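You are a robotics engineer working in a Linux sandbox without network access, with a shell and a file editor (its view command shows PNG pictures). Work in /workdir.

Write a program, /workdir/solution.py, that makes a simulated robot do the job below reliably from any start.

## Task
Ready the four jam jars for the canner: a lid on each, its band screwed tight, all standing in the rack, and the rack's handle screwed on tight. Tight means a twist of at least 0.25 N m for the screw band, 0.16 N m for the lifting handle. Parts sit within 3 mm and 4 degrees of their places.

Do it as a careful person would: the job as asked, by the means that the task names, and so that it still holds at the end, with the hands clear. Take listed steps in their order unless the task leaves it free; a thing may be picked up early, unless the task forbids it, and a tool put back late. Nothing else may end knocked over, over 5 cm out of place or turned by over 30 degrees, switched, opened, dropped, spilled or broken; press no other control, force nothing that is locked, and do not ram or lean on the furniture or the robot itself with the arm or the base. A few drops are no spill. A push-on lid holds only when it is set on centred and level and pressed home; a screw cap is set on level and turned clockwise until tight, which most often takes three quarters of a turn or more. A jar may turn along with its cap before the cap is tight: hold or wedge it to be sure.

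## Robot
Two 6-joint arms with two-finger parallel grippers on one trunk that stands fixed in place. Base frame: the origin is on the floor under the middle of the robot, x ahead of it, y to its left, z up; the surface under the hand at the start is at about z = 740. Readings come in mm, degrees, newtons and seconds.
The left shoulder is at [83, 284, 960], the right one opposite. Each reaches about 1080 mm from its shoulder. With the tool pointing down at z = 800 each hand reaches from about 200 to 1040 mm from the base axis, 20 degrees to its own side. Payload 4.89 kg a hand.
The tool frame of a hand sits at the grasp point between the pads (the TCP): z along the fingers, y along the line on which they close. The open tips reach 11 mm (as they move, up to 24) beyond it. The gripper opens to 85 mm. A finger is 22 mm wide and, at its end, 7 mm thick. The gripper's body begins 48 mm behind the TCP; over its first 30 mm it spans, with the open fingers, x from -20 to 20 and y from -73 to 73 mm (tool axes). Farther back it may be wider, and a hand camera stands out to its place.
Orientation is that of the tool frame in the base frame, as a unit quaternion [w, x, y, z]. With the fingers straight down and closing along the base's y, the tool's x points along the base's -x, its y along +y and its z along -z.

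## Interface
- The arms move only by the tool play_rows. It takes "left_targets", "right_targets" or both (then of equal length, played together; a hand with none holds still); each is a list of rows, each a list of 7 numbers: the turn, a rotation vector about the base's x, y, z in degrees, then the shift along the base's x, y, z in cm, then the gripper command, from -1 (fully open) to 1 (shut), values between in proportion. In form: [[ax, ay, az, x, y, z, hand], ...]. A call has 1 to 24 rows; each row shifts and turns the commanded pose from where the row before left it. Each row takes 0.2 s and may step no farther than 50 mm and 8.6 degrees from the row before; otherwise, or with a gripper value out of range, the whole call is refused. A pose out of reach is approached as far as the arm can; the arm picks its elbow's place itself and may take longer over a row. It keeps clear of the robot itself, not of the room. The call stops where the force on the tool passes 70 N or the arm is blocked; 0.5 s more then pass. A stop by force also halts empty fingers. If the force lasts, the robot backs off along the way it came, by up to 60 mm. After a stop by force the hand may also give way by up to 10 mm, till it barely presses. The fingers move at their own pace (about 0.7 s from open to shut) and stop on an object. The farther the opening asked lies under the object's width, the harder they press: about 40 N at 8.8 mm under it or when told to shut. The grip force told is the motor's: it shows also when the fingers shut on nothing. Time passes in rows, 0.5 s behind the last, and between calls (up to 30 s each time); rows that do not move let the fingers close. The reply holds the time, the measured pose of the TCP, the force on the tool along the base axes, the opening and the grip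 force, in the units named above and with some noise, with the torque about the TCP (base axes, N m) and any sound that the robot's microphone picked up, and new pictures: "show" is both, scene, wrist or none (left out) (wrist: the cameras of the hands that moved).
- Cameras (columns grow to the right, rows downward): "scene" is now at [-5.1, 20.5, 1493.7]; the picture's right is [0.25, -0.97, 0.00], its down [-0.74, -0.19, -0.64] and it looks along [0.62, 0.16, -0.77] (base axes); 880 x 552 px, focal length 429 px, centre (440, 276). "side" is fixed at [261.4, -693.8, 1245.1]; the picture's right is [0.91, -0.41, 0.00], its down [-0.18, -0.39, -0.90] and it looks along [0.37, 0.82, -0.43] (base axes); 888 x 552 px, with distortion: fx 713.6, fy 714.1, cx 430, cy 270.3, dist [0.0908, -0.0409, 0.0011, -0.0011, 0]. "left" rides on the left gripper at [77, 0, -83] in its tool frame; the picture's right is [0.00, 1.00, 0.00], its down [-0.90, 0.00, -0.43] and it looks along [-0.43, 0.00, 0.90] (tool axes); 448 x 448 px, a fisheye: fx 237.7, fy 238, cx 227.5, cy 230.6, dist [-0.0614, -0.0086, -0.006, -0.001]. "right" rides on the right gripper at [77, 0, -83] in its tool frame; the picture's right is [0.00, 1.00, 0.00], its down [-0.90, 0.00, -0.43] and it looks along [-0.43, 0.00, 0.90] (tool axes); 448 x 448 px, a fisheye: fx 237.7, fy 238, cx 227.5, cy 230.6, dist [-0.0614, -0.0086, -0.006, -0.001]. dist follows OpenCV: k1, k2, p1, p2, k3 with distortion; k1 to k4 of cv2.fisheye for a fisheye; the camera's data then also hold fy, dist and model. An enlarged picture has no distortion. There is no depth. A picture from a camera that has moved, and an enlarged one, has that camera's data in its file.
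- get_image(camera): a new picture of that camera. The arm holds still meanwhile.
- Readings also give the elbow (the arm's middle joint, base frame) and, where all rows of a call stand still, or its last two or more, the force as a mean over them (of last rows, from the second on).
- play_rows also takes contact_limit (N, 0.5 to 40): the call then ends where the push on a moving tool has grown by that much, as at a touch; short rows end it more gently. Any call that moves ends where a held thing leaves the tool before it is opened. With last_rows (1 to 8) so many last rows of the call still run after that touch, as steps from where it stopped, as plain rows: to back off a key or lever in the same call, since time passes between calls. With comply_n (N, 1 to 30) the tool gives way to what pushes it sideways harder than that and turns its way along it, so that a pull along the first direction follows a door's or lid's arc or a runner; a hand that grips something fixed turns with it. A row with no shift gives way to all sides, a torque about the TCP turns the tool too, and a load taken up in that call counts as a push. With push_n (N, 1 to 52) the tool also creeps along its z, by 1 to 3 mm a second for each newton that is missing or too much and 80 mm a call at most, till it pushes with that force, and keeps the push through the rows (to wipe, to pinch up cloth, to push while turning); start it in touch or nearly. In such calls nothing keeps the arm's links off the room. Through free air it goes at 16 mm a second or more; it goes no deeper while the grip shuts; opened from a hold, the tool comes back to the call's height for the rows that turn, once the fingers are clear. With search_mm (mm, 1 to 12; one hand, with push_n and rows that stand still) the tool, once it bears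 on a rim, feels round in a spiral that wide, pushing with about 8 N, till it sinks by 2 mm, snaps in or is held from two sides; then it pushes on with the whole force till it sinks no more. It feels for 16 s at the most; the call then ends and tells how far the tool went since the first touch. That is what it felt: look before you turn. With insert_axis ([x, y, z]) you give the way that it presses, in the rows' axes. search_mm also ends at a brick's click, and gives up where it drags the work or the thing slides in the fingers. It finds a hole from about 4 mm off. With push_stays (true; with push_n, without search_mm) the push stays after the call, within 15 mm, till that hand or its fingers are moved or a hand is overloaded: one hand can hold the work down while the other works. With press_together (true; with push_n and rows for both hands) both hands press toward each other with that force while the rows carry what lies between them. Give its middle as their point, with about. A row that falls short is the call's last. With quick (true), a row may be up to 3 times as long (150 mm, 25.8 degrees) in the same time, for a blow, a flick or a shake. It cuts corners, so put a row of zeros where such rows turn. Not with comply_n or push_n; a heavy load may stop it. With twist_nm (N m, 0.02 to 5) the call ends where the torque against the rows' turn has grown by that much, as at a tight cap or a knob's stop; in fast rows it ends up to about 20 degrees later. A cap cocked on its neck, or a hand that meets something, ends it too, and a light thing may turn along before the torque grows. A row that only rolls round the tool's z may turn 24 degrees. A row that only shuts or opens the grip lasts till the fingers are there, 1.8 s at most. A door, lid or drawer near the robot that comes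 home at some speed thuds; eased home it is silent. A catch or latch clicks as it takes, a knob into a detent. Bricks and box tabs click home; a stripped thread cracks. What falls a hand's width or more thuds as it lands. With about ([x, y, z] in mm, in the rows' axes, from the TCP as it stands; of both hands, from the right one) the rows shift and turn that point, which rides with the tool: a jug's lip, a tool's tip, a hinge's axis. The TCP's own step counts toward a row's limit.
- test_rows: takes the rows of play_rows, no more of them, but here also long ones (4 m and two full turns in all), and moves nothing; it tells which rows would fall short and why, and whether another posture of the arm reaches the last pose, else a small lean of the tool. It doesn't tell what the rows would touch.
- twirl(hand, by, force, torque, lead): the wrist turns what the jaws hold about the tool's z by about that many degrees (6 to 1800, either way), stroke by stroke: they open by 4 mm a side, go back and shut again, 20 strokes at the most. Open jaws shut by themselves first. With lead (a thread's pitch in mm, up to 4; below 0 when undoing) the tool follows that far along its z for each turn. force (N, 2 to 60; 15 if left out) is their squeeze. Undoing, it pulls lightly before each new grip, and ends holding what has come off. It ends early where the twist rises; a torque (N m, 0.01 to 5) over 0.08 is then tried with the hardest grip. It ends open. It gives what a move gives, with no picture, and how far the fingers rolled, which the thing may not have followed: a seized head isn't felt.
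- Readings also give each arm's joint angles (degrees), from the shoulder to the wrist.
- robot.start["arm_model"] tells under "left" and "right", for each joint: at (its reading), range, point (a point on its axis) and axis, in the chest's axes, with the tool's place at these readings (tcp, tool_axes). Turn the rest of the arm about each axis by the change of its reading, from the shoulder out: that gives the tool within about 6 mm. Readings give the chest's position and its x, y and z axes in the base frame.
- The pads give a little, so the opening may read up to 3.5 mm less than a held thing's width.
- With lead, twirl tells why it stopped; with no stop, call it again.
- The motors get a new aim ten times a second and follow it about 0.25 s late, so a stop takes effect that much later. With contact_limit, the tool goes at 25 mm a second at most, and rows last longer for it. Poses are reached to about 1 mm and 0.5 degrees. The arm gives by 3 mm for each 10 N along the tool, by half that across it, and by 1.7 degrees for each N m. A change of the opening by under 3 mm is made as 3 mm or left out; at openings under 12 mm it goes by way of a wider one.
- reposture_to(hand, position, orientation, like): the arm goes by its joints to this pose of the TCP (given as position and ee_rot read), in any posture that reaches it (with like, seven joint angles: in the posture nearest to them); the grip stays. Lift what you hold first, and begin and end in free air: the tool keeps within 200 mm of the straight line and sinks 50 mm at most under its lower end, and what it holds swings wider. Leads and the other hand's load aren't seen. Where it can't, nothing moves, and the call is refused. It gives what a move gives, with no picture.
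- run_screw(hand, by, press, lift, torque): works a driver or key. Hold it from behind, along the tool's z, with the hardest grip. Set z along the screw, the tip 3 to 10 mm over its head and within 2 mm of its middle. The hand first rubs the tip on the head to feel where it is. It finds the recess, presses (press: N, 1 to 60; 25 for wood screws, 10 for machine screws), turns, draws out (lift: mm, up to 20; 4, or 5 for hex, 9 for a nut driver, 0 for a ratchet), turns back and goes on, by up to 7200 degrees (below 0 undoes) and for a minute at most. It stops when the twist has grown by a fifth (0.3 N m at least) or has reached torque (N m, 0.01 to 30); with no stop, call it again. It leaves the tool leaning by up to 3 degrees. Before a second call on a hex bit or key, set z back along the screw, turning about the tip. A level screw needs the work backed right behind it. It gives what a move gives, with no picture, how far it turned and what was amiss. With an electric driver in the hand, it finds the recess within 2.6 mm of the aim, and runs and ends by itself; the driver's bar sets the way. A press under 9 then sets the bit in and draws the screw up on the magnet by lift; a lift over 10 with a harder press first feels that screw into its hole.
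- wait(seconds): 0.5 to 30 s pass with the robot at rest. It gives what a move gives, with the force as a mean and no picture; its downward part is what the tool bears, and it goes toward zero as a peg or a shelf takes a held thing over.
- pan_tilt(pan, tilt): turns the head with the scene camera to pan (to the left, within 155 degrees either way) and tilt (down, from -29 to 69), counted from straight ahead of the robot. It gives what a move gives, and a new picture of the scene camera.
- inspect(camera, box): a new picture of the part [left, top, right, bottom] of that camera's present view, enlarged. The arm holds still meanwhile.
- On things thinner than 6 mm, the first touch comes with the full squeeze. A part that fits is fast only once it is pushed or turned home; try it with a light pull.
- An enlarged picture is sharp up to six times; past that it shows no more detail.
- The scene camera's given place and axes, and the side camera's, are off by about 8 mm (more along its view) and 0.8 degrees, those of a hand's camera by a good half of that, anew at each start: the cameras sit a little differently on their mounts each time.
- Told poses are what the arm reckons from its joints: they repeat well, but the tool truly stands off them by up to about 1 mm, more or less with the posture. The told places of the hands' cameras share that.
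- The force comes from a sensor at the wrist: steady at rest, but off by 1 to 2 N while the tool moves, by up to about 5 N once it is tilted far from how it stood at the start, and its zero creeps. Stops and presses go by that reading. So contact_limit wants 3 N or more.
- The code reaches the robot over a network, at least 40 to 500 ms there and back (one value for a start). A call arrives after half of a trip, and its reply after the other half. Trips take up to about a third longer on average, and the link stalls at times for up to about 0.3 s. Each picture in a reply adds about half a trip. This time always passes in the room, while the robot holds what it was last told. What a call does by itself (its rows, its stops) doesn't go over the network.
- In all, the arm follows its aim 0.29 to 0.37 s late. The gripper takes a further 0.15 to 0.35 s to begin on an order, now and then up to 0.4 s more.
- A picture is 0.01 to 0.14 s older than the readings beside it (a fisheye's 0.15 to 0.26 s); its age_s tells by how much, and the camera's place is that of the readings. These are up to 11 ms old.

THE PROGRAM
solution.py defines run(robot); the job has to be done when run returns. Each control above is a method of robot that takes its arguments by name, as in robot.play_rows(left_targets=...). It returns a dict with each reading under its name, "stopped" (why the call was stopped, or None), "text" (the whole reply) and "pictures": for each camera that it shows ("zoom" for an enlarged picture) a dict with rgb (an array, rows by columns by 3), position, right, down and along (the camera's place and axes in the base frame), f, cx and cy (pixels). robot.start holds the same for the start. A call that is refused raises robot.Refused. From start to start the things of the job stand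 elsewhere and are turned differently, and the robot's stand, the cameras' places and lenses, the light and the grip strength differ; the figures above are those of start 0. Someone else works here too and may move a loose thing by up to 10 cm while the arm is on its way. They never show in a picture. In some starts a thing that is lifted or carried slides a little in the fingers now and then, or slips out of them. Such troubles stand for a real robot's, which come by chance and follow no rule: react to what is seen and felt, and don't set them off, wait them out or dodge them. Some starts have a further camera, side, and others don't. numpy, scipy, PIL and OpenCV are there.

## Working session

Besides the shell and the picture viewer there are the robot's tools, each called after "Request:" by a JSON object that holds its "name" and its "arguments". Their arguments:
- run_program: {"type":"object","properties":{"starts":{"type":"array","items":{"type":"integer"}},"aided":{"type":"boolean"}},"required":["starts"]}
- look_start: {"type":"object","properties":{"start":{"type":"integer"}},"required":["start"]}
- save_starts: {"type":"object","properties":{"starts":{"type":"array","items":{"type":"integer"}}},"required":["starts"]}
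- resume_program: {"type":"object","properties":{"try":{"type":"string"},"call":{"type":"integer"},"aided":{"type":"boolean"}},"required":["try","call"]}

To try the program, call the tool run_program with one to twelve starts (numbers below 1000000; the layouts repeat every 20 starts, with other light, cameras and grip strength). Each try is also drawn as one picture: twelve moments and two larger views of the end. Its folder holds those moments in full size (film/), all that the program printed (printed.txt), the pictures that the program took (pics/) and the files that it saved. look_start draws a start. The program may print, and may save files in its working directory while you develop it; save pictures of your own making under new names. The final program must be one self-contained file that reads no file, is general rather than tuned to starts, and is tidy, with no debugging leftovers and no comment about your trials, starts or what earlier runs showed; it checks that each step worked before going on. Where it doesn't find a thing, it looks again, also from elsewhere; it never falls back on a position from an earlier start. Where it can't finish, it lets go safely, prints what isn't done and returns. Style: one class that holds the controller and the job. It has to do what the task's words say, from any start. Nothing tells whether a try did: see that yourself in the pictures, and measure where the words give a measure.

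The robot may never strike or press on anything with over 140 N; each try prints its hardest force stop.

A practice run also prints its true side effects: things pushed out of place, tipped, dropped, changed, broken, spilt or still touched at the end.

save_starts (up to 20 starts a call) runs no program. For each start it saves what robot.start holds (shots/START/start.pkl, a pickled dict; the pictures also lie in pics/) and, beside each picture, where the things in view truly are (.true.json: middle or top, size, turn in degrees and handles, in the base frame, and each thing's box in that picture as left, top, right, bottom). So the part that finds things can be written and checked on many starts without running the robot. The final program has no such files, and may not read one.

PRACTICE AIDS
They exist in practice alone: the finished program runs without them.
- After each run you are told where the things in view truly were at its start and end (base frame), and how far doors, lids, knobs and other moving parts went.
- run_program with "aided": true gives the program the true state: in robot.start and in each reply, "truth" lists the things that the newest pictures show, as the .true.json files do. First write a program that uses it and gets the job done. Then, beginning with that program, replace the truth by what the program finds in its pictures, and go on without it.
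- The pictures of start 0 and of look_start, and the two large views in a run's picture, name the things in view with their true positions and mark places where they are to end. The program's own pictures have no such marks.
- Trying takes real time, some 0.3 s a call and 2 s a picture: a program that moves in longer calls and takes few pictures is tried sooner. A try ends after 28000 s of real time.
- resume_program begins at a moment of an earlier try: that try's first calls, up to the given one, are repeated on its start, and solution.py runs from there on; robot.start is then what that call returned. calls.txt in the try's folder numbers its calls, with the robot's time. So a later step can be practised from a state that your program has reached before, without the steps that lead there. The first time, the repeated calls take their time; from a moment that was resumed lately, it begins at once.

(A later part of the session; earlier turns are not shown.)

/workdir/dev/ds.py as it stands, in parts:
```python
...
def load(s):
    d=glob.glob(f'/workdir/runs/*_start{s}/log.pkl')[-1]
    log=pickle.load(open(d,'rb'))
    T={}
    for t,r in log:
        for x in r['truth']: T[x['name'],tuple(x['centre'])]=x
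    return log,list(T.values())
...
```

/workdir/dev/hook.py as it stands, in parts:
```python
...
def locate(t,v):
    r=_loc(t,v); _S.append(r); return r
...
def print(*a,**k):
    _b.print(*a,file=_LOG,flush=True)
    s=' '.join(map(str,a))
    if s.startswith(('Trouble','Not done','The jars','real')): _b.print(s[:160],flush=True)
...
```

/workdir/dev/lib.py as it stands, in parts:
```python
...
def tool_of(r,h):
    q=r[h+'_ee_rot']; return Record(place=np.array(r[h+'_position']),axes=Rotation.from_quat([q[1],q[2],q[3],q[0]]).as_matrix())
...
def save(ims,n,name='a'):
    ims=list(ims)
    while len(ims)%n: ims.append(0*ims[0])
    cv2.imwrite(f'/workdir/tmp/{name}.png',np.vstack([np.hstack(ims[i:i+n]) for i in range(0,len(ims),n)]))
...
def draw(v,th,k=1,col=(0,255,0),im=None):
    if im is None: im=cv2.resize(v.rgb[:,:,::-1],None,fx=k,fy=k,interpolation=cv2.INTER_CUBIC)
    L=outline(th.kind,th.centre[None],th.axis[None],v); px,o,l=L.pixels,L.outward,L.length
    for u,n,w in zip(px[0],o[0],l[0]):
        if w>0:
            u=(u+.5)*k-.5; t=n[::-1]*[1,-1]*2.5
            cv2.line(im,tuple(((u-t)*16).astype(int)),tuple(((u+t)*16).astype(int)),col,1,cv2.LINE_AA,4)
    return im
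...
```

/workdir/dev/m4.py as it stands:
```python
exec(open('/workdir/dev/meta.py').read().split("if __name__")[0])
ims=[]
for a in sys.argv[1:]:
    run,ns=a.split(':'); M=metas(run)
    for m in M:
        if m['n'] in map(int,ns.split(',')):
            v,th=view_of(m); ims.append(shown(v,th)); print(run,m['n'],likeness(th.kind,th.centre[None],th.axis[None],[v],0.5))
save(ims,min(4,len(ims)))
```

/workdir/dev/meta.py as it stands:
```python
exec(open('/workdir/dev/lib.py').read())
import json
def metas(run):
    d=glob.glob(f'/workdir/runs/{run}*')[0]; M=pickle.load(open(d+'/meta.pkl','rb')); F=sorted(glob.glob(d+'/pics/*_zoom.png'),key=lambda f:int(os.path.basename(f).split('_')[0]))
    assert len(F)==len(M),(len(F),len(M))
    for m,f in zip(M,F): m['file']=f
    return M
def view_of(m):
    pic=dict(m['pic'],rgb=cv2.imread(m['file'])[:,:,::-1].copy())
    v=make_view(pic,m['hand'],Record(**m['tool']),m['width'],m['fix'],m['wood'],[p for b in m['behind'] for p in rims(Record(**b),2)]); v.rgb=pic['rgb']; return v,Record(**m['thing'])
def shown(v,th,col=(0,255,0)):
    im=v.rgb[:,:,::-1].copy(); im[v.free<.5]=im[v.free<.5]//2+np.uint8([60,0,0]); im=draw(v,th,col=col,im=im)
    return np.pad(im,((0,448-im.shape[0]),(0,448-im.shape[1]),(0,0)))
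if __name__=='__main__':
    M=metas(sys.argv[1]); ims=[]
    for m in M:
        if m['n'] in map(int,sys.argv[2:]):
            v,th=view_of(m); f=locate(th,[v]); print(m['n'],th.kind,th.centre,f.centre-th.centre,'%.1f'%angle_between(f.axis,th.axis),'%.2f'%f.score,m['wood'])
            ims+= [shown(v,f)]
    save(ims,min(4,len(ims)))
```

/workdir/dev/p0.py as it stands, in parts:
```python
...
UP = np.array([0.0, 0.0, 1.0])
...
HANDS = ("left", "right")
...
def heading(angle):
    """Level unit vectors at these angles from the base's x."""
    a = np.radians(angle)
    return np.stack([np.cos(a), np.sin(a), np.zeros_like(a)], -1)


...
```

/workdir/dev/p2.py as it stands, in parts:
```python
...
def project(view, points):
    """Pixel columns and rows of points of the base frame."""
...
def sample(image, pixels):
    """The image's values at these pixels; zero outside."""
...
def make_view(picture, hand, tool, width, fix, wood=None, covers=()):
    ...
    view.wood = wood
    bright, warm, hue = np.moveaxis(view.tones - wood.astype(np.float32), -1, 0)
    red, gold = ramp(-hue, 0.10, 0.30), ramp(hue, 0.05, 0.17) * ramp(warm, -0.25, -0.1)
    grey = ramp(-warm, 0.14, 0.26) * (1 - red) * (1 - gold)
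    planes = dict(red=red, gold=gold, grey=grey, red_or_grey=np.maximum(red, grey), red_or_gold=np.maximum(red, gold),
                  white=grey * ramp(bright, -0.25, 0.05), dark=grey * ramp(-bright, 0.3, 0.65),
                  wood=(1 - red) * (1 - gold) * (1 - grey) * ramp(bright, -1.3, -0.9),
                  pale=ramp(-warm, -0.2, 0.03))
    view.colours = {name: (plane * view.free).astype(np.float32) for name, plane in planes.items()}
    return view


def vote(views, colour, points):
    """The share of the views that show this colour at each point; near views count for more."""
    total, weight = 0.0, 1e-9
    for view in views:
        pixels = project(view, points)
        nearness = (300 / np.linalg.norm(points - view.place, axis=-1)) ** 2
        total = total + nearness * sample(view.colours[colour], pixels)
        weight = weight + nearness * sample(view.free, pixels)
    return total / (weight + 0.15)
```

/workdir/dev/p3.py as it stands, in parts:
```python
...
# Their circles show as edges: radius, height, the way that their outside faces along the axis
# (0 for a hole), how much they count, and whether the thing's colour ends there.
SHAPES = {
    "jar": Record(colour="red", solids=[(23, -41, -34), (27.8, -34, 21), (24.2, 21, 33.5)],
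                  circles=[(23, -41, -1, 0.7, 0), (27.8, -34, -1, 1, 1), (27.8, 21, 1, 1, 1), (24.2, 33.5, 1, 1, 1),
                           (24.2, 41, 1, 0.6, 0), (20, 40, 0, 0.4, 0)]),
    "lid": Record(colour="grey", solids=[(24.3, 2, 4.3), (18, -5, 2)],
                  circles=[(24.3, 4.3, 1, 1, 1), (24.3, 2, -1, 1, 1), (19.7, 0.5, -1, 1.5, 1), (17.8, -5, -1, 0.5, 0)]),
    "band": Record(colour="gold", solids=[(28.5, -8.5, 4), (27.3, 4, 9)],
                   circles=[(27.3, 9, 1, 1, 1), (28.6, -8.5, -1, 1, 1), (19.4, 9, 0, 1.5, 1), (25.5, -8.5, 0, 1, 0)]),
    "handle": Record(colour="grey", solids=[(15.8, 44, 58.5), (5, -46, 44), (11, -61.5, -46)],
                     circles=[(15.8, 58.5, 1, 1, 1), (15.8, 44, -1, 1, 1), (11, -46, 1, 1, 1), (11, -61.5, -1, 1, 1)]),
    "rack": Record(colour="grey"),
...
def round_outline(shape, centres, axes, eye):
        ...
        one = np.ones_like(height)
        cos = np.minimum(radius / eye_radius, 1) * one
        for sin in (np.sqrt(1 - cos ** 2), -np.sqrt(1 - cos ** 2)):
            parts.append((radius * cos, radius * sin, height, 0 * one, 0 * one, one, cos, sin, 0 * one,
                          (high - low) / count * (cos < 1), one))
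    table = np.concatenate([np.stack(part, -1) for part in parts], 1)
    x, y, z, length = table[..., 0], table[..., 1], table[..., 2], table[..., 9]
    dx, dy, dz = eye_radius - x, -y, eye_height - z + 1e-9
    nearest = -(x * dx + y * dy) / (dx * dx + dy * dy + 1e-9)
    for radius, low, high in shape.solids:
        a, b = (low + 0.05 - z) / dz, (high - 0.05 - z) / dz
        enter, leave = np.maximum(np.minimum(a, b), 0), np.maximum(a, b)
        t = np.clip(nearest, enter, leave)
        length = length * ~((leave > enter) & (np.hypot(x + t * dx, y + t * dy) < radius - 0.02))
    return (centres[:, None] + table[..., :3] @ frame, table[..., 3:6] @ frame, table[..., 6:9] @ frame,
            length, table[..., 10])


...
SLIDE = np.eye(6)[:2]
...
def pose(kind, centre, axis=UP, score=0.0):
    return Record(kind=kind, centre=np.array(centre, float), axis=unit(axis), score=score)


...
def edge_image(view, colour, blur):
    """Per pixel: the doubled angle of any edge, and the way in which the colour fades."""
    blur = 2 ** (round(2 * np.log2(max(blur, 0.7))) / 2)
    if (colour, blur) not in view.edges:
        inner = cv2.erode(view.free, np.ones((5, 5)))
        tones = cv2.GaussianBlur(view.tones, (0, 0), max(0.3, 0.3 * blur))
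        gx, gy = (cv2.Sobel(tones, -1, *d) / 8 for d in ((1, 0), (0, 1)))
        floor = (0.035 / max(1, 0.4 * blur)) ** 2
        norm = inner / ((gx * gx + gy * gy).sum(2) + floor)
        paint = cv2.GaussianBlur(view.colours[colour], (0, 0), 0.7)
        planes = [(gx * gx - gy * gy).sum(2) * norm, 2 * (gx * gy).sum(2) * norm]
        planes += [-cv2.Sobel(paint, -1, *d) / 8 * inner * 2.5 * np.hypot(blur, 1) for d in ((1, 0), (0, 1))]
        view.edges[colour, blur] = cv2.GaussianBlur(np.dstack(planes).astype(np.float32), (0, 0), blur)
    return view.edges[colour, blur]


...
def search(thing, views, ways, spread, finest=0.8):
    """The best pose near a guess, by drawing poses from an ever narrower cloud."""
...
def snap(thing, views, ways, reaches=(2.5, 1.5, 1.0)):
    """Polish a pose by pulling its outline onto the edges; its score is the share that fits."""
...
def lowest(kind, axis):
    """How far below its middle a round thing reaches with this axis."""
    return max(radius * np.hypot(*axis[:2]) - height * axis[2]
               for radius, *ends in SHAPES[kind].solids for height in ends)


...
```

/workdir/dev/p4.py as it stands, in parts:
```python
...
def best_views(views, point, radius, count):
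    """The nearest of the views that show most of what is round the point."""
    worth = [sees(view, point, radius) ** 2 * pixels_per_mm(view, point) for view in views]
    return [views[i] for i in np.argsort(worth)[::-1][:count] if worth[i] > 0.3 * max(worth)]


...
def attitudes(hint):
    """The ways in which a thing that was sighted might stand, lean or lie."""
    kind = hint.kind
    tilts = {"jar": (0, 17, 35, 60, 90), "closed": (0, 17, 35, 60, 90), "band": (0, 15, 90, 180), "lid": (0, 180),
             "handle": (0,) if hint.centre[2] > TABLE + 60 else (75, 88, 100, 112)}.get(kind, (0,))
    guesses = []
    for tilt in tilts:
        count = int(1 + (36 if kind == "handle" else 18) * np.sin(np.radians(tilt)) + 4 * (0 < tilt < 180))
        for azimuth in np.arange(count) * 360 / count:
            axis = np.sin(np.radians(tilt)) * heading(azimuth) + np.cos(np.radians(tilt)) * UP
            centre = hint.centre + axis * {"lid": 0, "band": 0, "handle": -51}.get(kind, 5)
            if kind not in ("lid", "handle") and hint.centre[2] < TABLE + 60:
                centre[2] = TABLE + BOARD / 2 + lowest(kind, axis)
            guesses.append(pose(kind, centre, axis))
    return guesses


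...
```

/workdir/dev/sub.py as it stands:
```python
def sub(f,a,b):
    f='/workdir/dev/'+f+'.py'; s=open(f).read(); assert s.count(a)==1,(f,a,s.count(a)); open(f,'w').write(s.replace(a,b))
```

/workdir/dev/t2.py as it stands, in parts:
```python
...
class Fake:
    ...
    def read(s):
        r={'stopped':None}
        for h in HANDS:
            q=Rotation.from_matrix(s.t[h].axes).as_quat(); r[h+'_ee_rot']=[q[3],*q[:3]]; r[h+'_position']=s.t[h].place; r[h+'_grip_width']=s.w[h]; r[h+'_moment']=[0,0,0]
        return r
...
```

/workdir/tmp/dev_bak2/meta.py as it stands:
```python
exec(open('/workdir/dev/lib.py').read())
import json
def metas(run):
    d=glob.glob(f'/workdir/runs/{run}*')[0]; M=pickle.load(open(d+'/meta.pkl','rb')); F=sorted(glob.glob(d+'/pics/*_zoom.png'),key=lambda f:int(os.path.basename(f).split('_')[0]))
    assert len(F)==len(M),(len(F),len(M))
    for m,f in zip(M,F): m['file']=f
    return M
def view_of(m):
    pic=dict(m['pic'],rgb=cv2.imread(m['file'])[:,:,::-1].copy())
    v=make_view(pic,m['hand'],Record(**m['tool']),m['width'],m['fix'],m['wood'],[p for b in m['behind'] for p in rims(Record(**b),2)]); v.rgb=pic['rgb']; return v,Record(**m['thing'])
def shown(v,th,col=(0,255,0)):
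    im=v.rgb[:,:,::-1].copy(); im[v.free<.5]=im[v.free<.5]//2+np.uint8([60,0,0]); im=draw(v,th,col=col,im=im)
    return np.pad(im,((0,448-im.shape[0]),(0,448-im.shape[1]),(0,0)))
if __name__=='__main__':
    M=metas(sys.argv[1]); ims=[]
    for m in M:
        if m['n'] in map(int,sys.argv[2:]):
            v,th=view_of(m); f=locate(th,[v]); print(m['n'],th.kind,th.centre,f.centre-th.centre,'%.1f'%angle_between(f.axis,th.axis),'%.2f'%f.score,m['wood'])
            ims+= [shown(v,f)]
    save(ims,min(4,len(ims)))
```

```bash
cd /workdir && python3 - <<'E'
exec(open('/workdir/dev/lib.py').read())
log,T=load(101)
for tag,r in log[:40]:
    for h in HANDS:
        if h in r.get('pictures',{}) and h+'_position' in r:
            p=r['pictures'][h]; t=tool_of(r,h)
            A=np.array([p['right'],p['down'],p['along']])@t.axes
            z=r['pictures'].get('zoom')
            print(tag,h,(p['position']-t.place)@t.axes,A[0].round(4)*57.3,A[2].round(4), (z['position']-t.place)@t.axes if z is not None and r.get('hand')==h else '')
E
sed -n 1,60p dev/e8.py | grep -n "show\|inspect\|get_image"
```

```text
survey left [ 76.7   0.3 -83.1] [-0.05 57.3  -0.02] [-0.43  0.    0.9 ] 
survey right [ 77.4  -1.2 -82.5] [-0.04 57.3  -0.06] [-0.43  0.    0.9 ] 
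survey left [ 77.22   0.02 -83.13] [-0.01 57.3   0.07] [-0.43 -0.    0.9 ] 
survey right [ 75.57  -0.14 -82.54] [-0.03 57.31 -0.01] [-0.43 -0.    0.9 ] 
survey left [ 77.24  -0.13 -82.86] [-0.14 57.3  -0.06] [-0.43 -0.    0.9 ] 
survey right [ 75.54  -0.23 -82.84] [ 0.01 57.29  0.01] [-0.43 -0.    0.9 ] 
survey left [ 76.43   0.18 -82.95] [-0.04 57.3  -0.07] [-0.43  0.    0.9 ] 
survey right [ 77.33  -1.3  -82.75] [-0.05 57.3  -0.05] [-0.43  0.    0.9 ] 
survey left [ 76.78  -0.28 -82.83] [-0.03 57.3   0.03] [-0.43 -0.    0.9 ] 
survey right [ 77.89   0.86 -82.63] [ 0.05 57.3  -0.03] [-0.43  0.    0.9 ] 
survey left [ 76.59  -0.14 -82.91] [-0.05 57.3  -0.02] [-0.43  0.    0.9 ] 
survey right [ 77.79   0.83 -83.03] [ 0.02 57.3   0.  ] [-0.43 -0.    0.9 ] 
survey left [ 76.63  -0.16 -83.  ] [-0.05 57.3  -0.01] [-0.43 -0.    0.9 ] 
survey right [ 78.02   0.49 -82.93] [ 0.03 57.3  -0.01] [-0.43  0.    0.9 ] 
look left [ 76.85   0.55 -82.88] [-0.05 57.3  -0.04] [-0.43  0.    0.9 ] [ 76.85   0.55 -82.88]
look left [ 76.2   -0.07 -83.24] [-0.09 57.3  -0.09] [-0.43  0.    0.9 ] [ 76.2   -0.07 -83.24]
look left [ 77.02   0.51 -82.71] [-0.01 57.31 -0.02] [-0.43  0.    0.9 ] [ 77.02   0.51 -82.71]
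look left [ 76.58   0.37 -82.87] [-0.11 57.29  0.03] [-0.43 -0.    0.9 ] [ 76.58   0.37 -82.87]
look left [ 76.67   0.37 -82.85] [-0.01 57.3  -0.  ] [-0.43 -0.    0.9 ] [ 76.64   0.27 -82.85]
look left [ 76.9    0.23 -83.22] [-0.15 57.31 -0.08] [-0.43  0.    0.9 ] [ 76.9    0.23 -83.12]
look left [ 76.18  -0.22 -82.83] [ 0.01 57.31 -0.08] [-0.43  0.    0.9 ] [ 76.18  -0.22 -82.83]
calib left [ 76.62  -0.51 -82.97] [-0.05 57.29 -0.02] [-0.43  0.    0.9 ] [ 76.62  -0.51 -82.97]
calib left [ 76.85  -0.52 -83.17] [-0.03 57.3  -0.03] [-0.43  0.    0.9 ] [ 76.85  -0.52 -83.17]
calib left [ 76.67  -0.42 -82.97] [-0.05 57.29 -0.05] [-0.43  0.    0.9 ] [ 76.67  -0.42 -82.97]
look right [ 77.39  -1.2  -82.81] [ 0.05 57.3   0.03] [-0.43 -0.    0.9 ] [ 77.39  -1.2  -82.81]
look right [ 77.36  -1.17 -82.75] [-0.06 57.3  -0.07] [-0.43  0.    0.9 ] [ 77.36  -1.17 -82.75]
look right [ 77.46  -1.18 -82.65] [-0.1  57.3  -0.02] [-0.43 -0.    0.9 ] [ 77.45  -1.28 -82.65]
calib right [ 75.67  -0.77 -82.7 ] [-0.06 57.3  -0.08] [-0.43  0.    0.9 ] [ 75.67  -0.77 -82.7 ]
calib right [ 77.87  -0.81 -82.92] [-0.01 57.3   0.  ] [-0.43 -0.    0.9 ] [ 77.91  -0.9  -82.92]
calib right [ 77.42   1.31 -82.74] [-0.1  57.3   0.03] [-0.43 -0.    0.9 ] [ 77.35   1.24 -82.74]
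18:        r=both(b,([x,yl,z],tl(yaw,t)),([x,yr,z],tl(yaw,t)),show='wrist'); rec('survey',r)
29:        r=b.rows(h,[[0,0,0,0,0,0,-1]],show='wrist'); r['thing']=t; r['hand']=h; b.st['_cam_'+h]=r['pictures'][h]
```

```bash
cd /workdir && python3 - <<'E'
import pickle,numpy as np
np.set_printoptions(precision=2,suppress=True,linewidth=200)
for run in ('200','201','203','205','207','211','217','218'):
    M=pickle.load(open(f'runs/018_start{run}/meta.pkl','rb'))
    for h in ('left','right'):
        m_=[m for m in M if m['hand']==h]
        D=np.array([np.array(m['pic']['position'])-m['tool']['place']-m['tool']['axes']@[77,0,-83] for m in m_])
        R=np.array([m['tool']['axes'] for m in m_]); Y=np.array([np.array(m['pic']['position'])-m['tool']['place'] for m in m_])
        A=np.concatenate([R,np.broadcast_to(np.eye(3),R.shape)],2).reshape(-1,6); x=np.linalg.lstsq(A,Y.ravel(),rcond=None)[0]
        print(run,h,len(D),'median',np.median(D,0),'std',D.std(0),'fit',x,'res',(A@x-Y.ravel()).reshape(-1,3).std(0))
M=pickle.load(open(f'runs/018_start217/meta.pkl','rb'))
for m in M[::4]:
    if m['hand']=='right': print(m['n'],m['tool']['place'],m['tool']['axes'][:,0],np.array(m['pic']['position'])-m['tool']['place']-m['tool']['axes']@[77,0,-83])
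E
```

```text
200 left 52 median [-0.09  0.47 -0.03] std [0.24 0.19 0.17] fit [ 76.86  -0.   -82.91  -0.12   0.43   0.09] res [0.22 0.17 0.17]
200 right 65 median [ 0.39 -1.24 -0.35] std [0.22 0.22 0.15] fit [ 76.86   0.01 -82.98   0.42  -1.31  -0.29] res [0.2  0.2  0.15]
201 left 43 median [-0.13  0.43 -0.05] std [0.21 0.22 0.16] fit [ 76.81  -0.01 -83.02  -0.13   0.49   0.  ] res [0.15 0.18 0.16]
201 right 80 median [ 0.16 -1.6  -0.29] std [0.2  0.18 0.14] fit [ 76.88  -0.   -82.98   0.14  -1.56  -0.27] res [0.18 0.17 0.14]
203 left 52 median [0.28 0.34 0.06] std [0.24 0.24 0.24] fit [ 76.84   0.03 -82.28   0.25   0.38   0.76] res [0.2  0.2  0.24]
203 right 52 median [-0.85 -1.1  -0.31] std [0.24 0.24 0.18] fit [ 76.8   -0.14 -83.06  -1.02  -1.08  -0.3 ] res [0.21 0.21 0.18]
205 left 38 median [-0.25  0.33  0.02] std [0.18 0.21 0.21] fit [ 76.87   0.02 -83.07  -0.32   0.35  -0.06] res [0.16 0.2  0.19]
205 right 81 median [ 0.96 -1.2  -0.33] std [0.21 0.19 0.2 ] fit [ 76.84  -0.04 -82.92   0.86  -1.28  -0.23] res [0.17 0.18 0.2 ]
207 left 58 median [-0.28 -0.38 -0.01] std [0.21 0.19 0.19] fit [ 76.87  -0.04 -82.97  -0.29  -0.32   0.03] res [0.19 0.18 0.19]
207 right 61 median [ 1.11  1.25 -0.44] std [0.21 0.19 0.18] fit [ 76.89   0.05 -83.     1.03   1.21  -0.39] res [0.2  0.18 0.18]
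211 left 290 median [-0.31  0.25 -0.01] std [0.18 0.19 0.16] fit [ 76.88  -0.01 -82.82  -0.35   0.33   0.18] res [0.18 0.18 0.16]
211 right 70 median [ 1.21 -1.17 -0.35] std [0.21 0.2  0.19] fit [ 76.86   0.01 -83.     1.15  -1.16  -0.34] res [0.2  0.18 0.18]
217 left 62 median [ 0.27  0.31 -0.08] std [0.16 0.18 0.2 ] fit [ 77.08   0.01 -82.82   0.3    0.29   0.06] res [0.16 0.17 0.18]
217 right 63 median [-1.12 -0.9  -0.27] std [0.25 0.21 0.17] fit [ 76.89  -0.05 -82.29  -1.15  -0.9    0.43] res [0.24 0.18 0.17]
218 left 43 median [-0.08 -0.31 -0.05] std [0.2  0.16 0.2 ] fit [ 76.88   0.01 -83.04  -0.16  -0.31  -0.08] res [0.19 0.15 0.19]
218 right 59 median [ 0.58  0.95 -0.23] std [0.19 0.19 0.19] fit [ 76.9    0.03 -83.15   0.56   0.97  -0.35] res [0.17 0.17 0.19]
29 [ 472.5 -238.2  990.5] [ 0.63 -0.78 -0.01] [-0.92 -0.86 -0.29]
39 [ 471.8 -237.3  906.3] [-0.97 -0.24 -0.  ] [-0.91 -0.8  -0.43]
107 [ 468.  -238.1  786.3] [-0.97 -0.26 -0.01] [-0.81 -1.02  0.01]
121 [ 542.6 -386.2  861.7] [-0.49 -0.87 -0.07] [-1.24 -0.37 -0.2 ]
135 [306.4  -3.6 929.1] [ 0.26 -0.97 -0.01] [-0.93 -0.74 -0.17]
179 [306.1  -4.2 924.7] [-0.5   0.87 -0.  ] [-1.04 -1.08 -0.29]
197 [625.8  16.7 934.4] [-0.26  0.97  0.01] [-1.22 -1.15 -0.2 ]
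219 [ 478.  -145.1  864.8] [-0.97 -0.22  0.12] [-1.02 -0.9  -0.43]
238 [307.6  -1.8 924.4] [-0.71 -0.71 -0.  ] [-1.28 -0.83 -0.3 ]
273 [311.5  -1.3 929.6] [ 0.86  0.5  -0.  ] [-1.06 -0.89 -0.05]
346 [298.2  -6.4 925.3] [ 0.96 -0.28  0.03] [-0.87 -0.75 -0.53]
362 [709.3  47.2 933.4] [ 0.87 -0.5   0.  ] [-1.36 -0.56 -0.46]
396 [261.7  10.3 888.1] [ 0.97 -0.26 -0.  ] [-1.28 -0.68 -0.27]
439 [305.7  -2.4 929.3] [0.87 0.5  0.  ] [-1.14 -0.81 -0.41]
542 [ 561.2 -149.8  865.6] [-0.79  0.61  0.06] [-1.39 -1.28 -0.  ]
562 [305.4  -2.6 924.5] [-1.    0.   -0.01] [-1.14 -0.68 -0.28]
575 [353.2 -14.7 885.7] [-0.97  0.26  0.  ] [-1.03 -0.87 -0.75]
644 [306.4  -3.6 916.8] [ 0.35 -0.94  0.01] [-1.18 -1.06 -0.07]
680 [ 694.6  100.  1000.8] [-0.86 -0.5   0.  ] [-1.12 -1.25 -0.19]
```

```bash
cd /workdir; grep -v "    turn\|  ref\|  load\|  grip" runs/018_start206/log.txt | sed -n '1,18p' | cut -c1-170;  grep -n -A22 "RAISED" runs/018_start206/log.txt | cut -c1-200 | head -60; grep -B6 -A2 "RAISED" runs/018_start207/log.txt runs/018_start217/log.txt | cut -c14-230 | head -90
```

```text
  59 #41 calib right [0.45, -0.0, -0.08, -1.13, -2.65, 3.27]
  98 #57 calib left [-0.02, -0.25, 0.44, -0.21, 5.27, 0.11]
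  98 #57 stock missing [] 
     rack[811.9 247.9 740. ] t0 s1.82
     jar[797.8 502.1 788.4] t4 s1.54
     jar[828.8 614.1 786.9] t3 s1.52
     jar[762.  409.2 788.6] t3 s1.46
     jar[909.4 571.1 788.1] t3 s1.19
     lid[782.3 -75.5 766.1] t9 s1.42
     lid[781.6  13.9 767.4] t8 s1.40
     lid[871.6  14.6 767.1] t8 s1.37
     lid[872.3 -74.6 766.1] t9 s1.36
     band[743.8 717.1 757.7] t3 s1.60
     band[701.1  -8.  756.6] t15 s1.59
     band[992.  639.5 756. ] t4 s1.40
     band[ 982.2 -122.5  750.6] t158 s1.08
     handle[ 928.4 -221.5  804.5] t1 s0.80
  98 #57 TO_STATION 
191: 960 #559 RAISED [('step', 1559), ('put_on', 1456), ('bring', 1371), ('set_aside', 1357), ('turn_over', 1337)] ['lid[519.8  -2.8 821.9] t0 s1.43']
192-Trouble: the upturned band cannot be reached
t207/log.txt- 176 #90   lower l handle 0.0 F [0.8, 2.4, 0.5] touch
t207/log.txt- 181 #94   look l handle[ 468.3 -210.3  801.5] t0 s0.78 d [ 0.3 -0.3 -0. ] n1  ERR[ 1.3 -0.3  0.5]/t0
t207/log.txt- 181 #94 TO_STATION 
t207/log.txt- 190 #96   look l jar[491.3  89.  781. ] t0 s1.35 d [-0.4 -0.9  0. ] n1  ERR[-0.7 -1.  -0. ]/t0
t207/log.txt- 205 #103   grip l w 55.7 tilt 0 off [-0.3  0.3 -0.1] F [0.1, 0.5, 0.5]
t207/log.txt- 205 #104   ref [-0.  -0.7  0.4] 0.2deg s0.61  TRUE[-1.   0.6 -0. ]/t0
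t207/log.txt: 209 #105 RAISED [('step', 1563), ('to_station', 1446), ('fetch', 1280), ('line', 1002), ('follow', 998), ('play', 988)] ['jar[491.3  89.  781. ] t0 s1.35']
t207/log.txt-Trouble: the jar slipped out of the left hand
t207/log.txt- 264 #133 stock missing [] 

t207/log.txt-1256 #569   grip l w 56.8 tilt 0 off [-0.3 -0.5 -0.2] F [-0.6, 1.1, 2.9]
t207/log.txt-1265 #571     turn -295 roll -127 M 0.06 p [448.8 -53.2 837.5] F [-1.1, 5.0, 8.4] 
t207/log.txt-1286 #578     turn -295 roll -83 M -0.45 p [448.8 -52.8 834.4] F [-0.5, 2.9, 1.2] stop
t207/log.txt-1288 #579     turn -4 roll -84 M 0.51 p [449.6 -53.  834.1] F [-1.8, 2.6, 9.7] 
t207/log.txt-1294 #583   look l band[448.7 -53.4 820.7] t0 s1.51 d [-0.2 -0.9  0.7] n1  ERR[-0.3 -0.4  0.7]/t0
t207/log.txt-1298 #585 TO_RACK 
t207/log.txt:1298 #585 RAISED [('step', 1555), ('to_rack', 1501), ('bring', 1369), ('fetch', 1268), ('park', 1068), ('travel', 1050)] ['band[448.7 -53.4 820.7] t0 s1.51']
t207/log.txt-Trouble: the right hand has no free way
t207/log.txt-1361 #614 stock missing [] 

t207/log.txt-1434 #640   grip r w 31.9 tilt 0 off [-0.1  0.1 -0.4] F [-0.2, 0.9, 0.4]
t207/log.txt-1434 #641   ref [-0.3 -0.1  0.5] 0.0deg s0.68  TRUE[ 1.7  0.  -0.5]/t0
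t207/log.txt-1441 #644   look r rack[738.3 127.5 740. ] t0 s1.12 d [1.4 2.4 0. ] n1  ERR[1.3 2.5 0. ]/t0
t207/log.txt-1441 #645   load r handle slide [-0.4  0.1  0.8] 0.2deg s0.68/0.59   TRUE[ 1.2 -0.3 -0.3]/t0
t207/log.txt-1454 #649   lower r handle 8.4 F [0.4, 0.9, 0.1] touch
t207/log.txt-1467 #650    STOP stopped in row 2 (right hand): it sank and bears again, or is held from two sides; the commanded pose is now the measured one
t207/log.txt:1467 #650 RAISED [('step', 1565), ('fit_handle', 1527), ('play', 990)] ['rack[738.3 127.5 740. ] t0 s1.12']
t207/log.txt-Trouble: stopped in row 2 (right hand): it sank and bears again, or is held from two sides; the commanded pose is now the measured one
t207/log.txt-1475 #653   load r handle slide [ 2.6 -1.7 -3.9] 0.2deg s0.68/0.61   TRUE[ 0.2 -0.4 -2.9]/t0

t217/log.txt- 647 #302   look r band[308.7  -3.  820.4] t0 s1.68 d [-0.1 -0.3  0.4] n1  ERR[-1.3  0.   0.4]/t0
t217/log.txt- 651 #304 TO_RACK 
t217/log.txt- 658 #307   look r closed[307.6  -3.3 781. ] t0 s1.67 d [-1.  -0.3  0. ] n1  ERR[-2.4 -0.3 -0. ]/t0
t217/log.txt- 670 #314   grip r w 56.1 tilt 0 off [ 0.1 -0.5 -0.7] F [0.7, -0.3, 1.4]
t217/log.txt- 670 #315   ref [ 1.5 -1.7 -1.6] 0.7deg s1.26  TRUE[-0.3 -0.4  0. ]/t1
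t217/log.txt- 673 #316    STOP stopped in row 4 (right hand): the held thing left the tool; the commanded pose is now the measured one
t217/log.txt: 673 #316 RAISED [('step', 1555), ('to_rack', 1501), ('bring', 1369), ('fetch', 1280), ('line', 1002), ('follow', 998), ('play', 988)] ['closed[307.6  -3.3 781. ] t0 s1.67']
t217/log.txt-Trouble: the closed slipped out of the right hand
t217/log.txt- 725 #344 stock missing [] 

t217/log.txt-1012 #474   look l rack[654.   75.9 740. ] t0 s1.18 d [ 2.3 -0.3  0. ] n1  ERR[ 0.  -0.1  0. ]/t0
t217/log.txt-1012 #475   load l closed slide [-0.3 -0.1 -0. ] 0.2deg s1.34/1.41   TRUE[ 0.6  0.2 -0.4]/t0
t217/log.txt-1022 #479   lower l closed 0.1 F [0.6, -0.1, -1.7] touch
t217/log.txt-1030 #485   look l closed[597.2 104.9 789. ] t0 s1.60 d [ 0.   0.3 -0. ] n2  ERR[ 1.2  0.9 -0. ]/t0
t217/log.txt-1030 #485 TO_STATION 
t217/log.txt-1038 #487   look l jar[752.7 445.4 790. ] t0 s1.31 d [-1.7  0.3  1.5] n1  ERR[-0.3  0.4 -0. ]/t0
t217/log.txt:1075 #491 RAISED [('step', 1563), ('to_station', 1446), ('fetch', 1279), ('take', 1253), ('close_on', 1231)] ['jar[752.7 445.4 790. ] t0 s1.31']
t217/log.txt-Trouble: the left hand met something on its way in
t217/log.txt-1127 #519 stock missing [] 

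t217/log.txt-1458 #676   grip r w 31.7 tilt 0 off [ 0.8  0.4 -0.2] F [0.4, 0.1, 0.8]
t217/log.txt-1458 #677   ref [ 0.1 -0.4  0. ] 0.2deg s0.57  TRUE[-0.8  0.3 -0.5]/t0
t217/log.txt-1465 #680   look r rack[652.9  75.9 740. ] t0 s0.68 d [-0.6 -0.3  0. ] n1  ERR[-1.1 -0.1  0. ]/t0
t217/log.txt-1465 #681   load r handle slide [-0.4 -0.2  7. ] 0.7deg s0.57/0.72 USED  TRUE[-1.6 -1.1  6.8]/t0
t217/log.txt-1478 #685   lower r handle 11.7 F [0.2, 1.0, 0.6] touch
t217/log.txt-1495 #686     turn 0 roll -165 M 0.02 p [654.1  75.8 907.1] F [-0.9, 1.4, 8.5] 
t217/log.txt:1495 #686 RAISED [('step', 1565), ('fit_handle', 1529)] ['rack[652.9  75.9 740. ] t0 s0.68']
t217/log.txt-Trouble: the handle does not go onto the stud
t217/log.txt-1505 #690   load r handle slide [-3.5  2.   0.4] 1.0deg s0.72/0.62 USED  TRUE[-2.1  1.1  0.6]/t1

t217/log.txt-1702 #774     turn -2 roll -31 M 0.33 p [654.2  75.6 887.8] F [-1.8, 0.4, 8.3] 
t217/log.txt-1704 #775     turn -2 roll -33 M 0.31 p [654.3  75.6 887.6] F [-0.7, -2.3, 7.7] 
t217/log.txt-1705 #776     turn -2 roll -35 M 0.26 p [654.3  75.4 887.5] F [-0.9, -2.6, 9.2] 
t217/log.txt-1706 #777     turn -2 roll -37 M 0.19 p [654.4  75.4 887.3] F [-2.1, -2.2, 8.8] 
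t217/log.txt-1708 #778     turn -4 roll -41 M 0.34 p [654.1  75.4 887. ] F [-1.1, -2.1, 7.0] 
t217/log.txt-1709 #779     turn -2 roll -42 M 0.43 p [654.2  75.2 886.7] F [-0.6, -2.5, 7.1] 
t217/log.txt:1715 #783 RAISED [('step', 1565), ('fit_handle', 1535), ('look', 1119)] ['handle[653.8  76.8 823.4] t0 s0.49', 'handle[654.1  57.9 835.6] t24 s0.44']
t217/log.txt-Trouble: the handle is not where it was
t217/log.txt-1763 #809 stock missing [] 

t217/log.txt-     closed[623.1  20.5 789.8] t3 s1.93
t217/log.txt-     closed[709.2  49.4 788.9] t4 s1.64
t217/log.txt-     closed[593.3 107.2 790.4] t5 s1.55
t217/log.txt-     closed[680.8 136.1 790.3] t4 s1.31
t217/log.txt-     handle[652.6  75.6 819.7] t1 s0.64
t217/log.txt-1763 #809 FIT_HANDLE 
t217/log.txt:1781 #812 RAISED [('step', 1565), ('fit_handle', 1519), ('take_to_screw', 1426), ('look', 1119)] ['handle[654.9  75.6 824.7] t0 s0.40', 'handle[654.9  75.6 824.9] t0 s0.40']
t217/log.txt-Trouble: the handle is not where it was
t217/log.txt-1831 #838 stock missing [] 

t217/log.txt-     closed[622.7  20.5 789.7] t4 s1.90
t217/log.txt-     closed[709.2  50.2 788.9] t5 s1.63
t217/log.txt-     closed[593.5 106.8 790.6] t5 s1.56
t217/log.txt-     closed[680.5 137.1 790.5] t6 s1.32
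t217/log.txt-     handle[652.4  74.9 819.4] t1 s0.67
t217/log.txt-1831 #838 FIT_HANDLE 
t217/log.txt:1852 #841 RAISED [('step', 1565), ('fit_handle', 1519), ('take_to_screw', 1426), ('look', 1119)] ['handle[654.6  75.9 823.2] t0 s0.41', 'handle[654.7  75.9 823.6] t0 s0.39']
t217/log.txt-Trouble: the handle is not where it was
t217/log.txt-1902 #867 stock missing [] 
```

```bash
cd /workdir && sed -n '485,494p' runs/018_start217/calls.txt; grep -A12 "^1127" runs/018_start217/log.txt | cut -c1-150;  grep -A14 "^ 725" runs/018_start217/log.txt | cut -c1-150; python3 dev/m4.py 018_start217:487,521,680,783 018_start201:559,613 018_start207:644,699
```

```text
485 1030.2 s inspect
486 1037.8 s play_rows
487 1038.3 s inspect
488 1069.9 s play_rows
489 1071.2 s play_rows
490 1072.3 s play_rows
491 1074.6 s play_rows
492 1076.2 s play_rows
493 1079.5 s play_rows
494 1083.0 s play_rows
1127 #519 stock missing [] 
     rack[652.6  77.2 740. ] t0 s1.36
     closed[622.5  20.3 789.9] t3 s1.92
     closed[708.5  49.3 789.8] t5 s1.81
     closed[594.6 108.1 790.6] t6 s1.67
     jar[709.8 483.6 788.3] t2 s1.61
     lid[ 557.1 -146.1  764.9] t3 s1.59
     band[ 649.9 -144.8  757.7] t5 s1.71
     handle[ 631.8 -377.6  808.2] t0 s1.05
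1127 #519 TO_STATION 
1160 #522   look l jar[709.9 483.6 790. ] t0 s1.41 d [0.1 0.  1.7] n1  ERR[-0.1  0.6 -0. ]/t0
1174 #529   grip l w 56.1 tilt 0 off [ 1.1  0.1 -0.1] F [0.1, 0.1, 0.4]
1174 #530   ref [0.1 0.  0. ] 1.4deg s0.43  TRUE[-0.1  0.2  0. ]/t0
1187 #535   lower l jar 0.1 F [0.3, -0.2, -1.8] touch
1192 #539   look l jar[308.2  -1.1 781. ] t0 s1.24 d [ 0.2  0.9 -0. ] n1  ERR[ 0.2  0.9 -0. ]/t0
1192 #539 PUT_ON lid
1201 #542   look r lid[ 556.5 -146.2  766. ] t0 s1.30 d [-0.6 -0.1  1.1] n1  ERR[-0.5 -0.2 -0. ]/t0
1212 #549   grip r w 48.5 tilt 0 off [0.2 0.7 0.5] F [0.4, 0.2, 0.8]
1212 #550   ref [-0.7 -1.7  1.2] 3.7deg s0.75  TRUE[-0.8 -1.2  0. ]/t1
1218 #553   look r jar[306.7  -2.4 781. ] t0 s1.51 d [-1.5 -1.4  0. ] n1  ERR[-1.3 -0.4 -0. ]/t0
1218 #554   load r lid slide [0.8 0.4 0.3] 0.1deg s0.75/0.82   TRUE[-0.1 -0.5  0.3]/t1
1225 #558   lower r lid 1.4 F [0.1, 0.0, 2.1] touch
 725 #344 stock missing [] 
     rack[652.3  77.  740. ] t0 s1.54
     closed[623.1  19.6 790.2] t3 s1.95
     closed[301.5  -8.3 781.3] t2 s1.62
     jar[754.4 445.1 788.5] t2 s1.71
     jar[ 299.4 -155.4  779.7] t0 s1.37
     lid[ 558.7 -236.9  765. ] t4 s1.60
     lid[ 556.8 -146.4  765.7] t5 s1.58
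     band[625.  551.2 758.6] t2 s1.84
     band[ 649.8 -144.8  757.3] t2 s1.69
     handle[ 631.7 -378.   808.4] t1 s1.06
 725 #344 TO_RACK 
 752 #346   look r closed[300.6  -5.9 781. ] t0 s1.62 d [-0.9  2.3 -0.3] n1  ERR[-1.4  0.1 -0. ]/t0
 760 #349   grip r w 56.1 tilt 0 off [ 0.2 -0.3 -0.2] F [0.5, -0.2, 1.4]
 760 #350   ref [ 1.1  0.9 -1.1] 0.6deg s1.29  TRUE[1.7 1.1 0. ]/t0
 767 #353   look r rack[651.8  76.2 740. ] t0 s1.10 d [-0.6 -0.8  0. ] n1  ERR[-2.2  0.2  0. ]/t0
 767 #354   load r closed slide [-0.2  0.4 -0.2] 0.1deg s1.29/1.38   TRUE[1.5 0.4 0.4]/t0
 777 #358   lower r closed 0.3 F [0.4, 0.2, -1.6] touch
 786 #364   look r closed[709.4  46.4 789. ] t0 s1.59 d [ 0.6 -1.4 -0. ] n2  ERR[-1.6  0.4 -0. ]/t0
 786 #364 TO_STATION 
 800 #367   look l jar[ 299.6 -152.6  781. ] t0 s1.39 d [0.1 2.7 1.3] n1  ERR[ 0.6  0.4 -0. ]/t0
 813 #374   grip l w 55.4 tilt 0 off [-0.9 -0.5  0.2] F [0.3, -0.3, 0.8]
 813 #375   ref [ 0.2  0.5 -0.1] 0.9deg s0.44  TRUE[-0.2 -0.2 -0. ]/t0
 821 #378   lower l jar 0.3 F [0.1, 0.5, -1.4] touch
 826 #382   look l jar[308.1  -1.6 781. ] t0 s1.22 d [ 0.1  0.4 -0. ] n1  ERR[ 0.1  0.4 -0. ]/t0
 826 #382 PUT_ON lid
018_start217 487 [1.14]
018_start217 680 [0.6]
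018_start217 783 [0.47]
018_start201 559 [0.67]
018_start201 613 [0.62]
018_start207 644 [0.4]
018_start207 699 [0.32]
```

View /workdir/tmp/a.png

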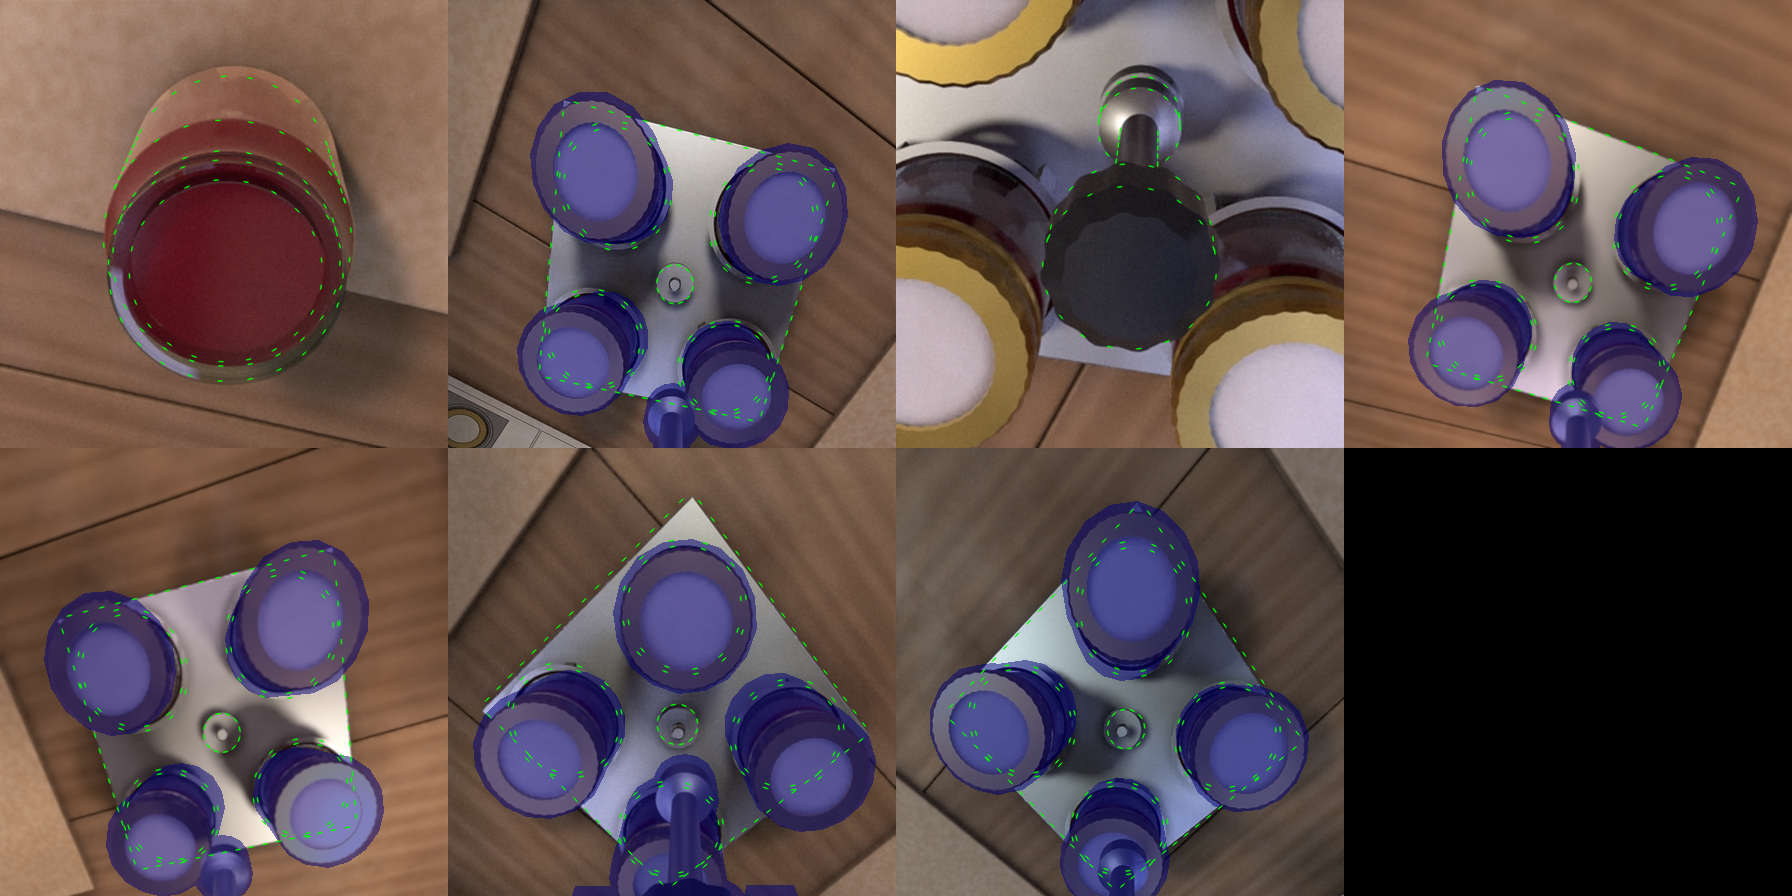

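```bash
cd /workdir && cp -r dev tmp/dev_bak3 && cat dev/sub.py dev/c14.py && python3 - <<'E'
import sys; sys.path.insert(0,'dev')
from sub import sub
sub('p2','''    view.colours = {name: (plane * view.free).astype(np.float32) for name, plane in planes.items()}
    return view
''','''    view.colours = {name: (255 * plane * view.free).astype(np.uint8) for name, plane in planes.items()}
    return view


def cropped(view, point, radius):
    """The part of a view that shows what is within the radius of a point."""
    pixels = project(view, point + radius * heading(np.arange(0, 360, 30))[:, :2] @ view.axes[:2])
    low, high = np.clip([pixels.min(0), pixels.max(0)], 0, view.size).astype(int)
    part = np.s_[low[1]:high[1], low[0]:high[0]]
    return Record(place=view.place, axes=view.axes, focal=view.focal, centre=view.centre - low, dist=view.dist, edges={},
                  free=view.free[part], tones=view.tones[part],
                  colours={name: plane[part] for name, plane in view.colours.items()})
''')
sub('p2','total = total + nearness * sample(view.colours[colour], pixels)','total = total + nearness * sample(view.colours[colour], pixels) / 255')
sub('p3','paint = cv2.GaussianBlur(view.colours[colour], (0, 0), 0.7)','paint = cv2.GaussianBlur(view.colours[colour] / np.float32(255), (0, 0), 0.7)')
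sub('p4','''    return [views[i] for i in np.argsort(worth)[::-1][:count] if worth[i] > 0.3 * max(worth)]''',
'''    return [cropped(views[i], point, 170) for i in np.argsort(worth)[::-1][:count] if worth[i] > 0.3 * max(worth)]''')
sub('p4','"""The nearest of the views that show most of what is round the point."""','"""What is round a point, from the nearest of the views that show most of it."""')
sub('p3','''        length = length * ~((leave > enter) & (np.hypot(x + t * dx, y + t * dy) < radius - 0.02))
''','''        hidden |= (leave > enter) & (np.hypot(x + t * dx, y + t * dy) < radius - 0.02)
    if hasattr(shape, "mouth"):
        t = (shape.mouth[1] - z) / dz
        hidden &= (t < 0) | (np.hypot(x + t * dx, y + t * dy) > shape.mouth[0])
''')
sub('p3','''    nearest = -(x * dx + y * dy) / (dx * dx + dy * dy + 1e-9)
''','''    nearest, hidden = -(x * dx + y * dy) / (dx * dx + dy * dy + 1e-9), np.zeros(x.shape, bool)
''')
sub('p3','''            length, table[..., 10])''','''            length * ~hidden, table[..., 10])''')
sub('p3','''    "band": Record(colour="gold", solids=[(28.5, -8.5, 4), (27.3, 4, 9)],''','''    "band": Record(colour="gold", solids=[(28.5, -8.5, 4), (27.3, 4, 9)], mouth=(25.4, -8.5),''')
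sub('p3','''# (0 for a hole), how much they count, and whether the thing's colour ends there.''','''# (0 for a hole), how much they count, and whether the thing's colour ends there.
# Through a mouth (radius, height) one sees the inside.''')
sub('p3','''circles=[(15.8, 58.5, 1, 1, 1), (15.8, 44, -1, 1, 1), (11, -46, 1, 1, 1), (11, -61.5, -1, 1, 1)]),''',
'''circles=[(15.8, 58.5, 1, 1, 1), (15.8, 44, -1, 1, 1), (11, -46, 1, 1, 1), (11, -61.5, -1, 1, 1),
                              (12.8, 61.5, 1, 0.6, 0)]),
    "stud": Record(colour="grey", solids=[(12, -12, 0), (3.6, 0, 13)], circles=[(12, 0, 1, 1, 0), (3.6, 13, 1, 2, 0)]),''')
sub('p3','''    return max(radius * np.hypot(*axis[:2]) - height * axis[2]
               for radius, *ends in SHAPES[kind].solids for height in ends)''','''    return max(radius * np.hypot(*axis[:2]) - height * axis[2] for radius, height, *_ in SHAPES[kind].circles)''')
sub('p4','''"jar": (0, 17, 35, 60, 90), "closed"''','''"jar": (0, 17, 35, 60, 90, 180), "closed"''')
E
cat > dev/m5.py <<'E'
exec(open('/workdir/dev/meta.py').read().split("if __name__")[0])
ims=[]
for a in sys.argv[1:]:
    run,ns=a.split(':'); M=metas(run)
    for m in M:
        if m['n'] in map(int,ns.split(',')):
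            v,th=view_of(m); r=locate(th,[v]); s=pose('stud',r.centre+20*UP); f=snap(search(s,[v],SLIDE,2,0.4),[v],SLIDE,(1.0,0.7))
            T=[t for t in m['truth'] if 'rack' in t['name']][0]
            print(run,m['n'],r.centre-T['centre'],f.centre-T['centre'],f.score)
            p=project(v,f.centre+5*UP).astype(int); im=draw(v,f,k=6)[6*p[1]-224:6*p[1]+224,6*p[0]-224:6*p[0]+224]; ims.append(im)
save(ims,min(4,len(ims)))
E
python3 dev/m5.py 018_start217:680,736 018_start201:559,613 018_start207:644,699 018_start205:568,623
```

```text
def sub(f,a,b):
    f='/workdir/dev/'+f+'.py'; s=open(f).read(); assert s.count(a)==1,(f,a,s.count(a)); open(f,'w').write(s.replace(a,b))
exec(open('/workdir/dev/lib.py').read())
for s in [int(a) for a in sys.argv[1:]] or STARTS:
    log,T=load(s); V=survey_views(log,FIX[s]); room=map_room(V); t0=time.time()
    F=identify(V,room,dict(rack=1, closed=0, banded=0, lidded=0, jar=4, lid=4, band=4, handle=1),[]); o=[]
    for th in F:
        t=min((t for t in T if KIND.get(t['name'])==th.kind),key=lambda t:level_distance(th.centre,t['centre'])); d=th.centre-t['centre']+16*UP*(th.kind=='rack')
        tl=angle_between(th.axis,UP)*(th.kind!='rack')
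        if np.linalg.norm(d)>5 or abs(tl-t['tilt'])>9: o.append('%s %.2f %s %d/%d'%(th.kind,th.score,d.round(),tl,t['tilt']))
    print(s,len(F),'%.0fs'%(time.time()-t0),o,flush=True)
018_start217 680 [ -1.11  -0.08 -16.  ] [-1.15 -0.13  4.  ] 0.6775647599993723
018_start217 736 [ -0.14   0.27 -16.  ] [-0.06  0.05  4.  ] 0.6248900159404109
018_start201 559 [  0.54  -1.39 -16.  ] [ 0.26 -1.46  4.  ] 0.5892697421125285
018_start201 613 [  0.79  -1.1  -16.  ] [ 0.78 -1.13  4.  ] 0.6628658827023335
018_start207 644 [  1.28   2.52 -16.  ] [1.03 2.11 4.  ] 0.694305064748667
018_start207 699 [  0.83  -0.12 -16.  ] [ 0.6  -0.17  4.  ] 0.651873812804244
018_start205 568 [  0.55  -1.09 -16.  ] [ 0.24 -1.47  4.  ] 0.555662606118887
018_start205 623 [  0.52  -1.49 -16.  ] [ 0.42 -1.44  4.  ] 0.6333373272028882
```

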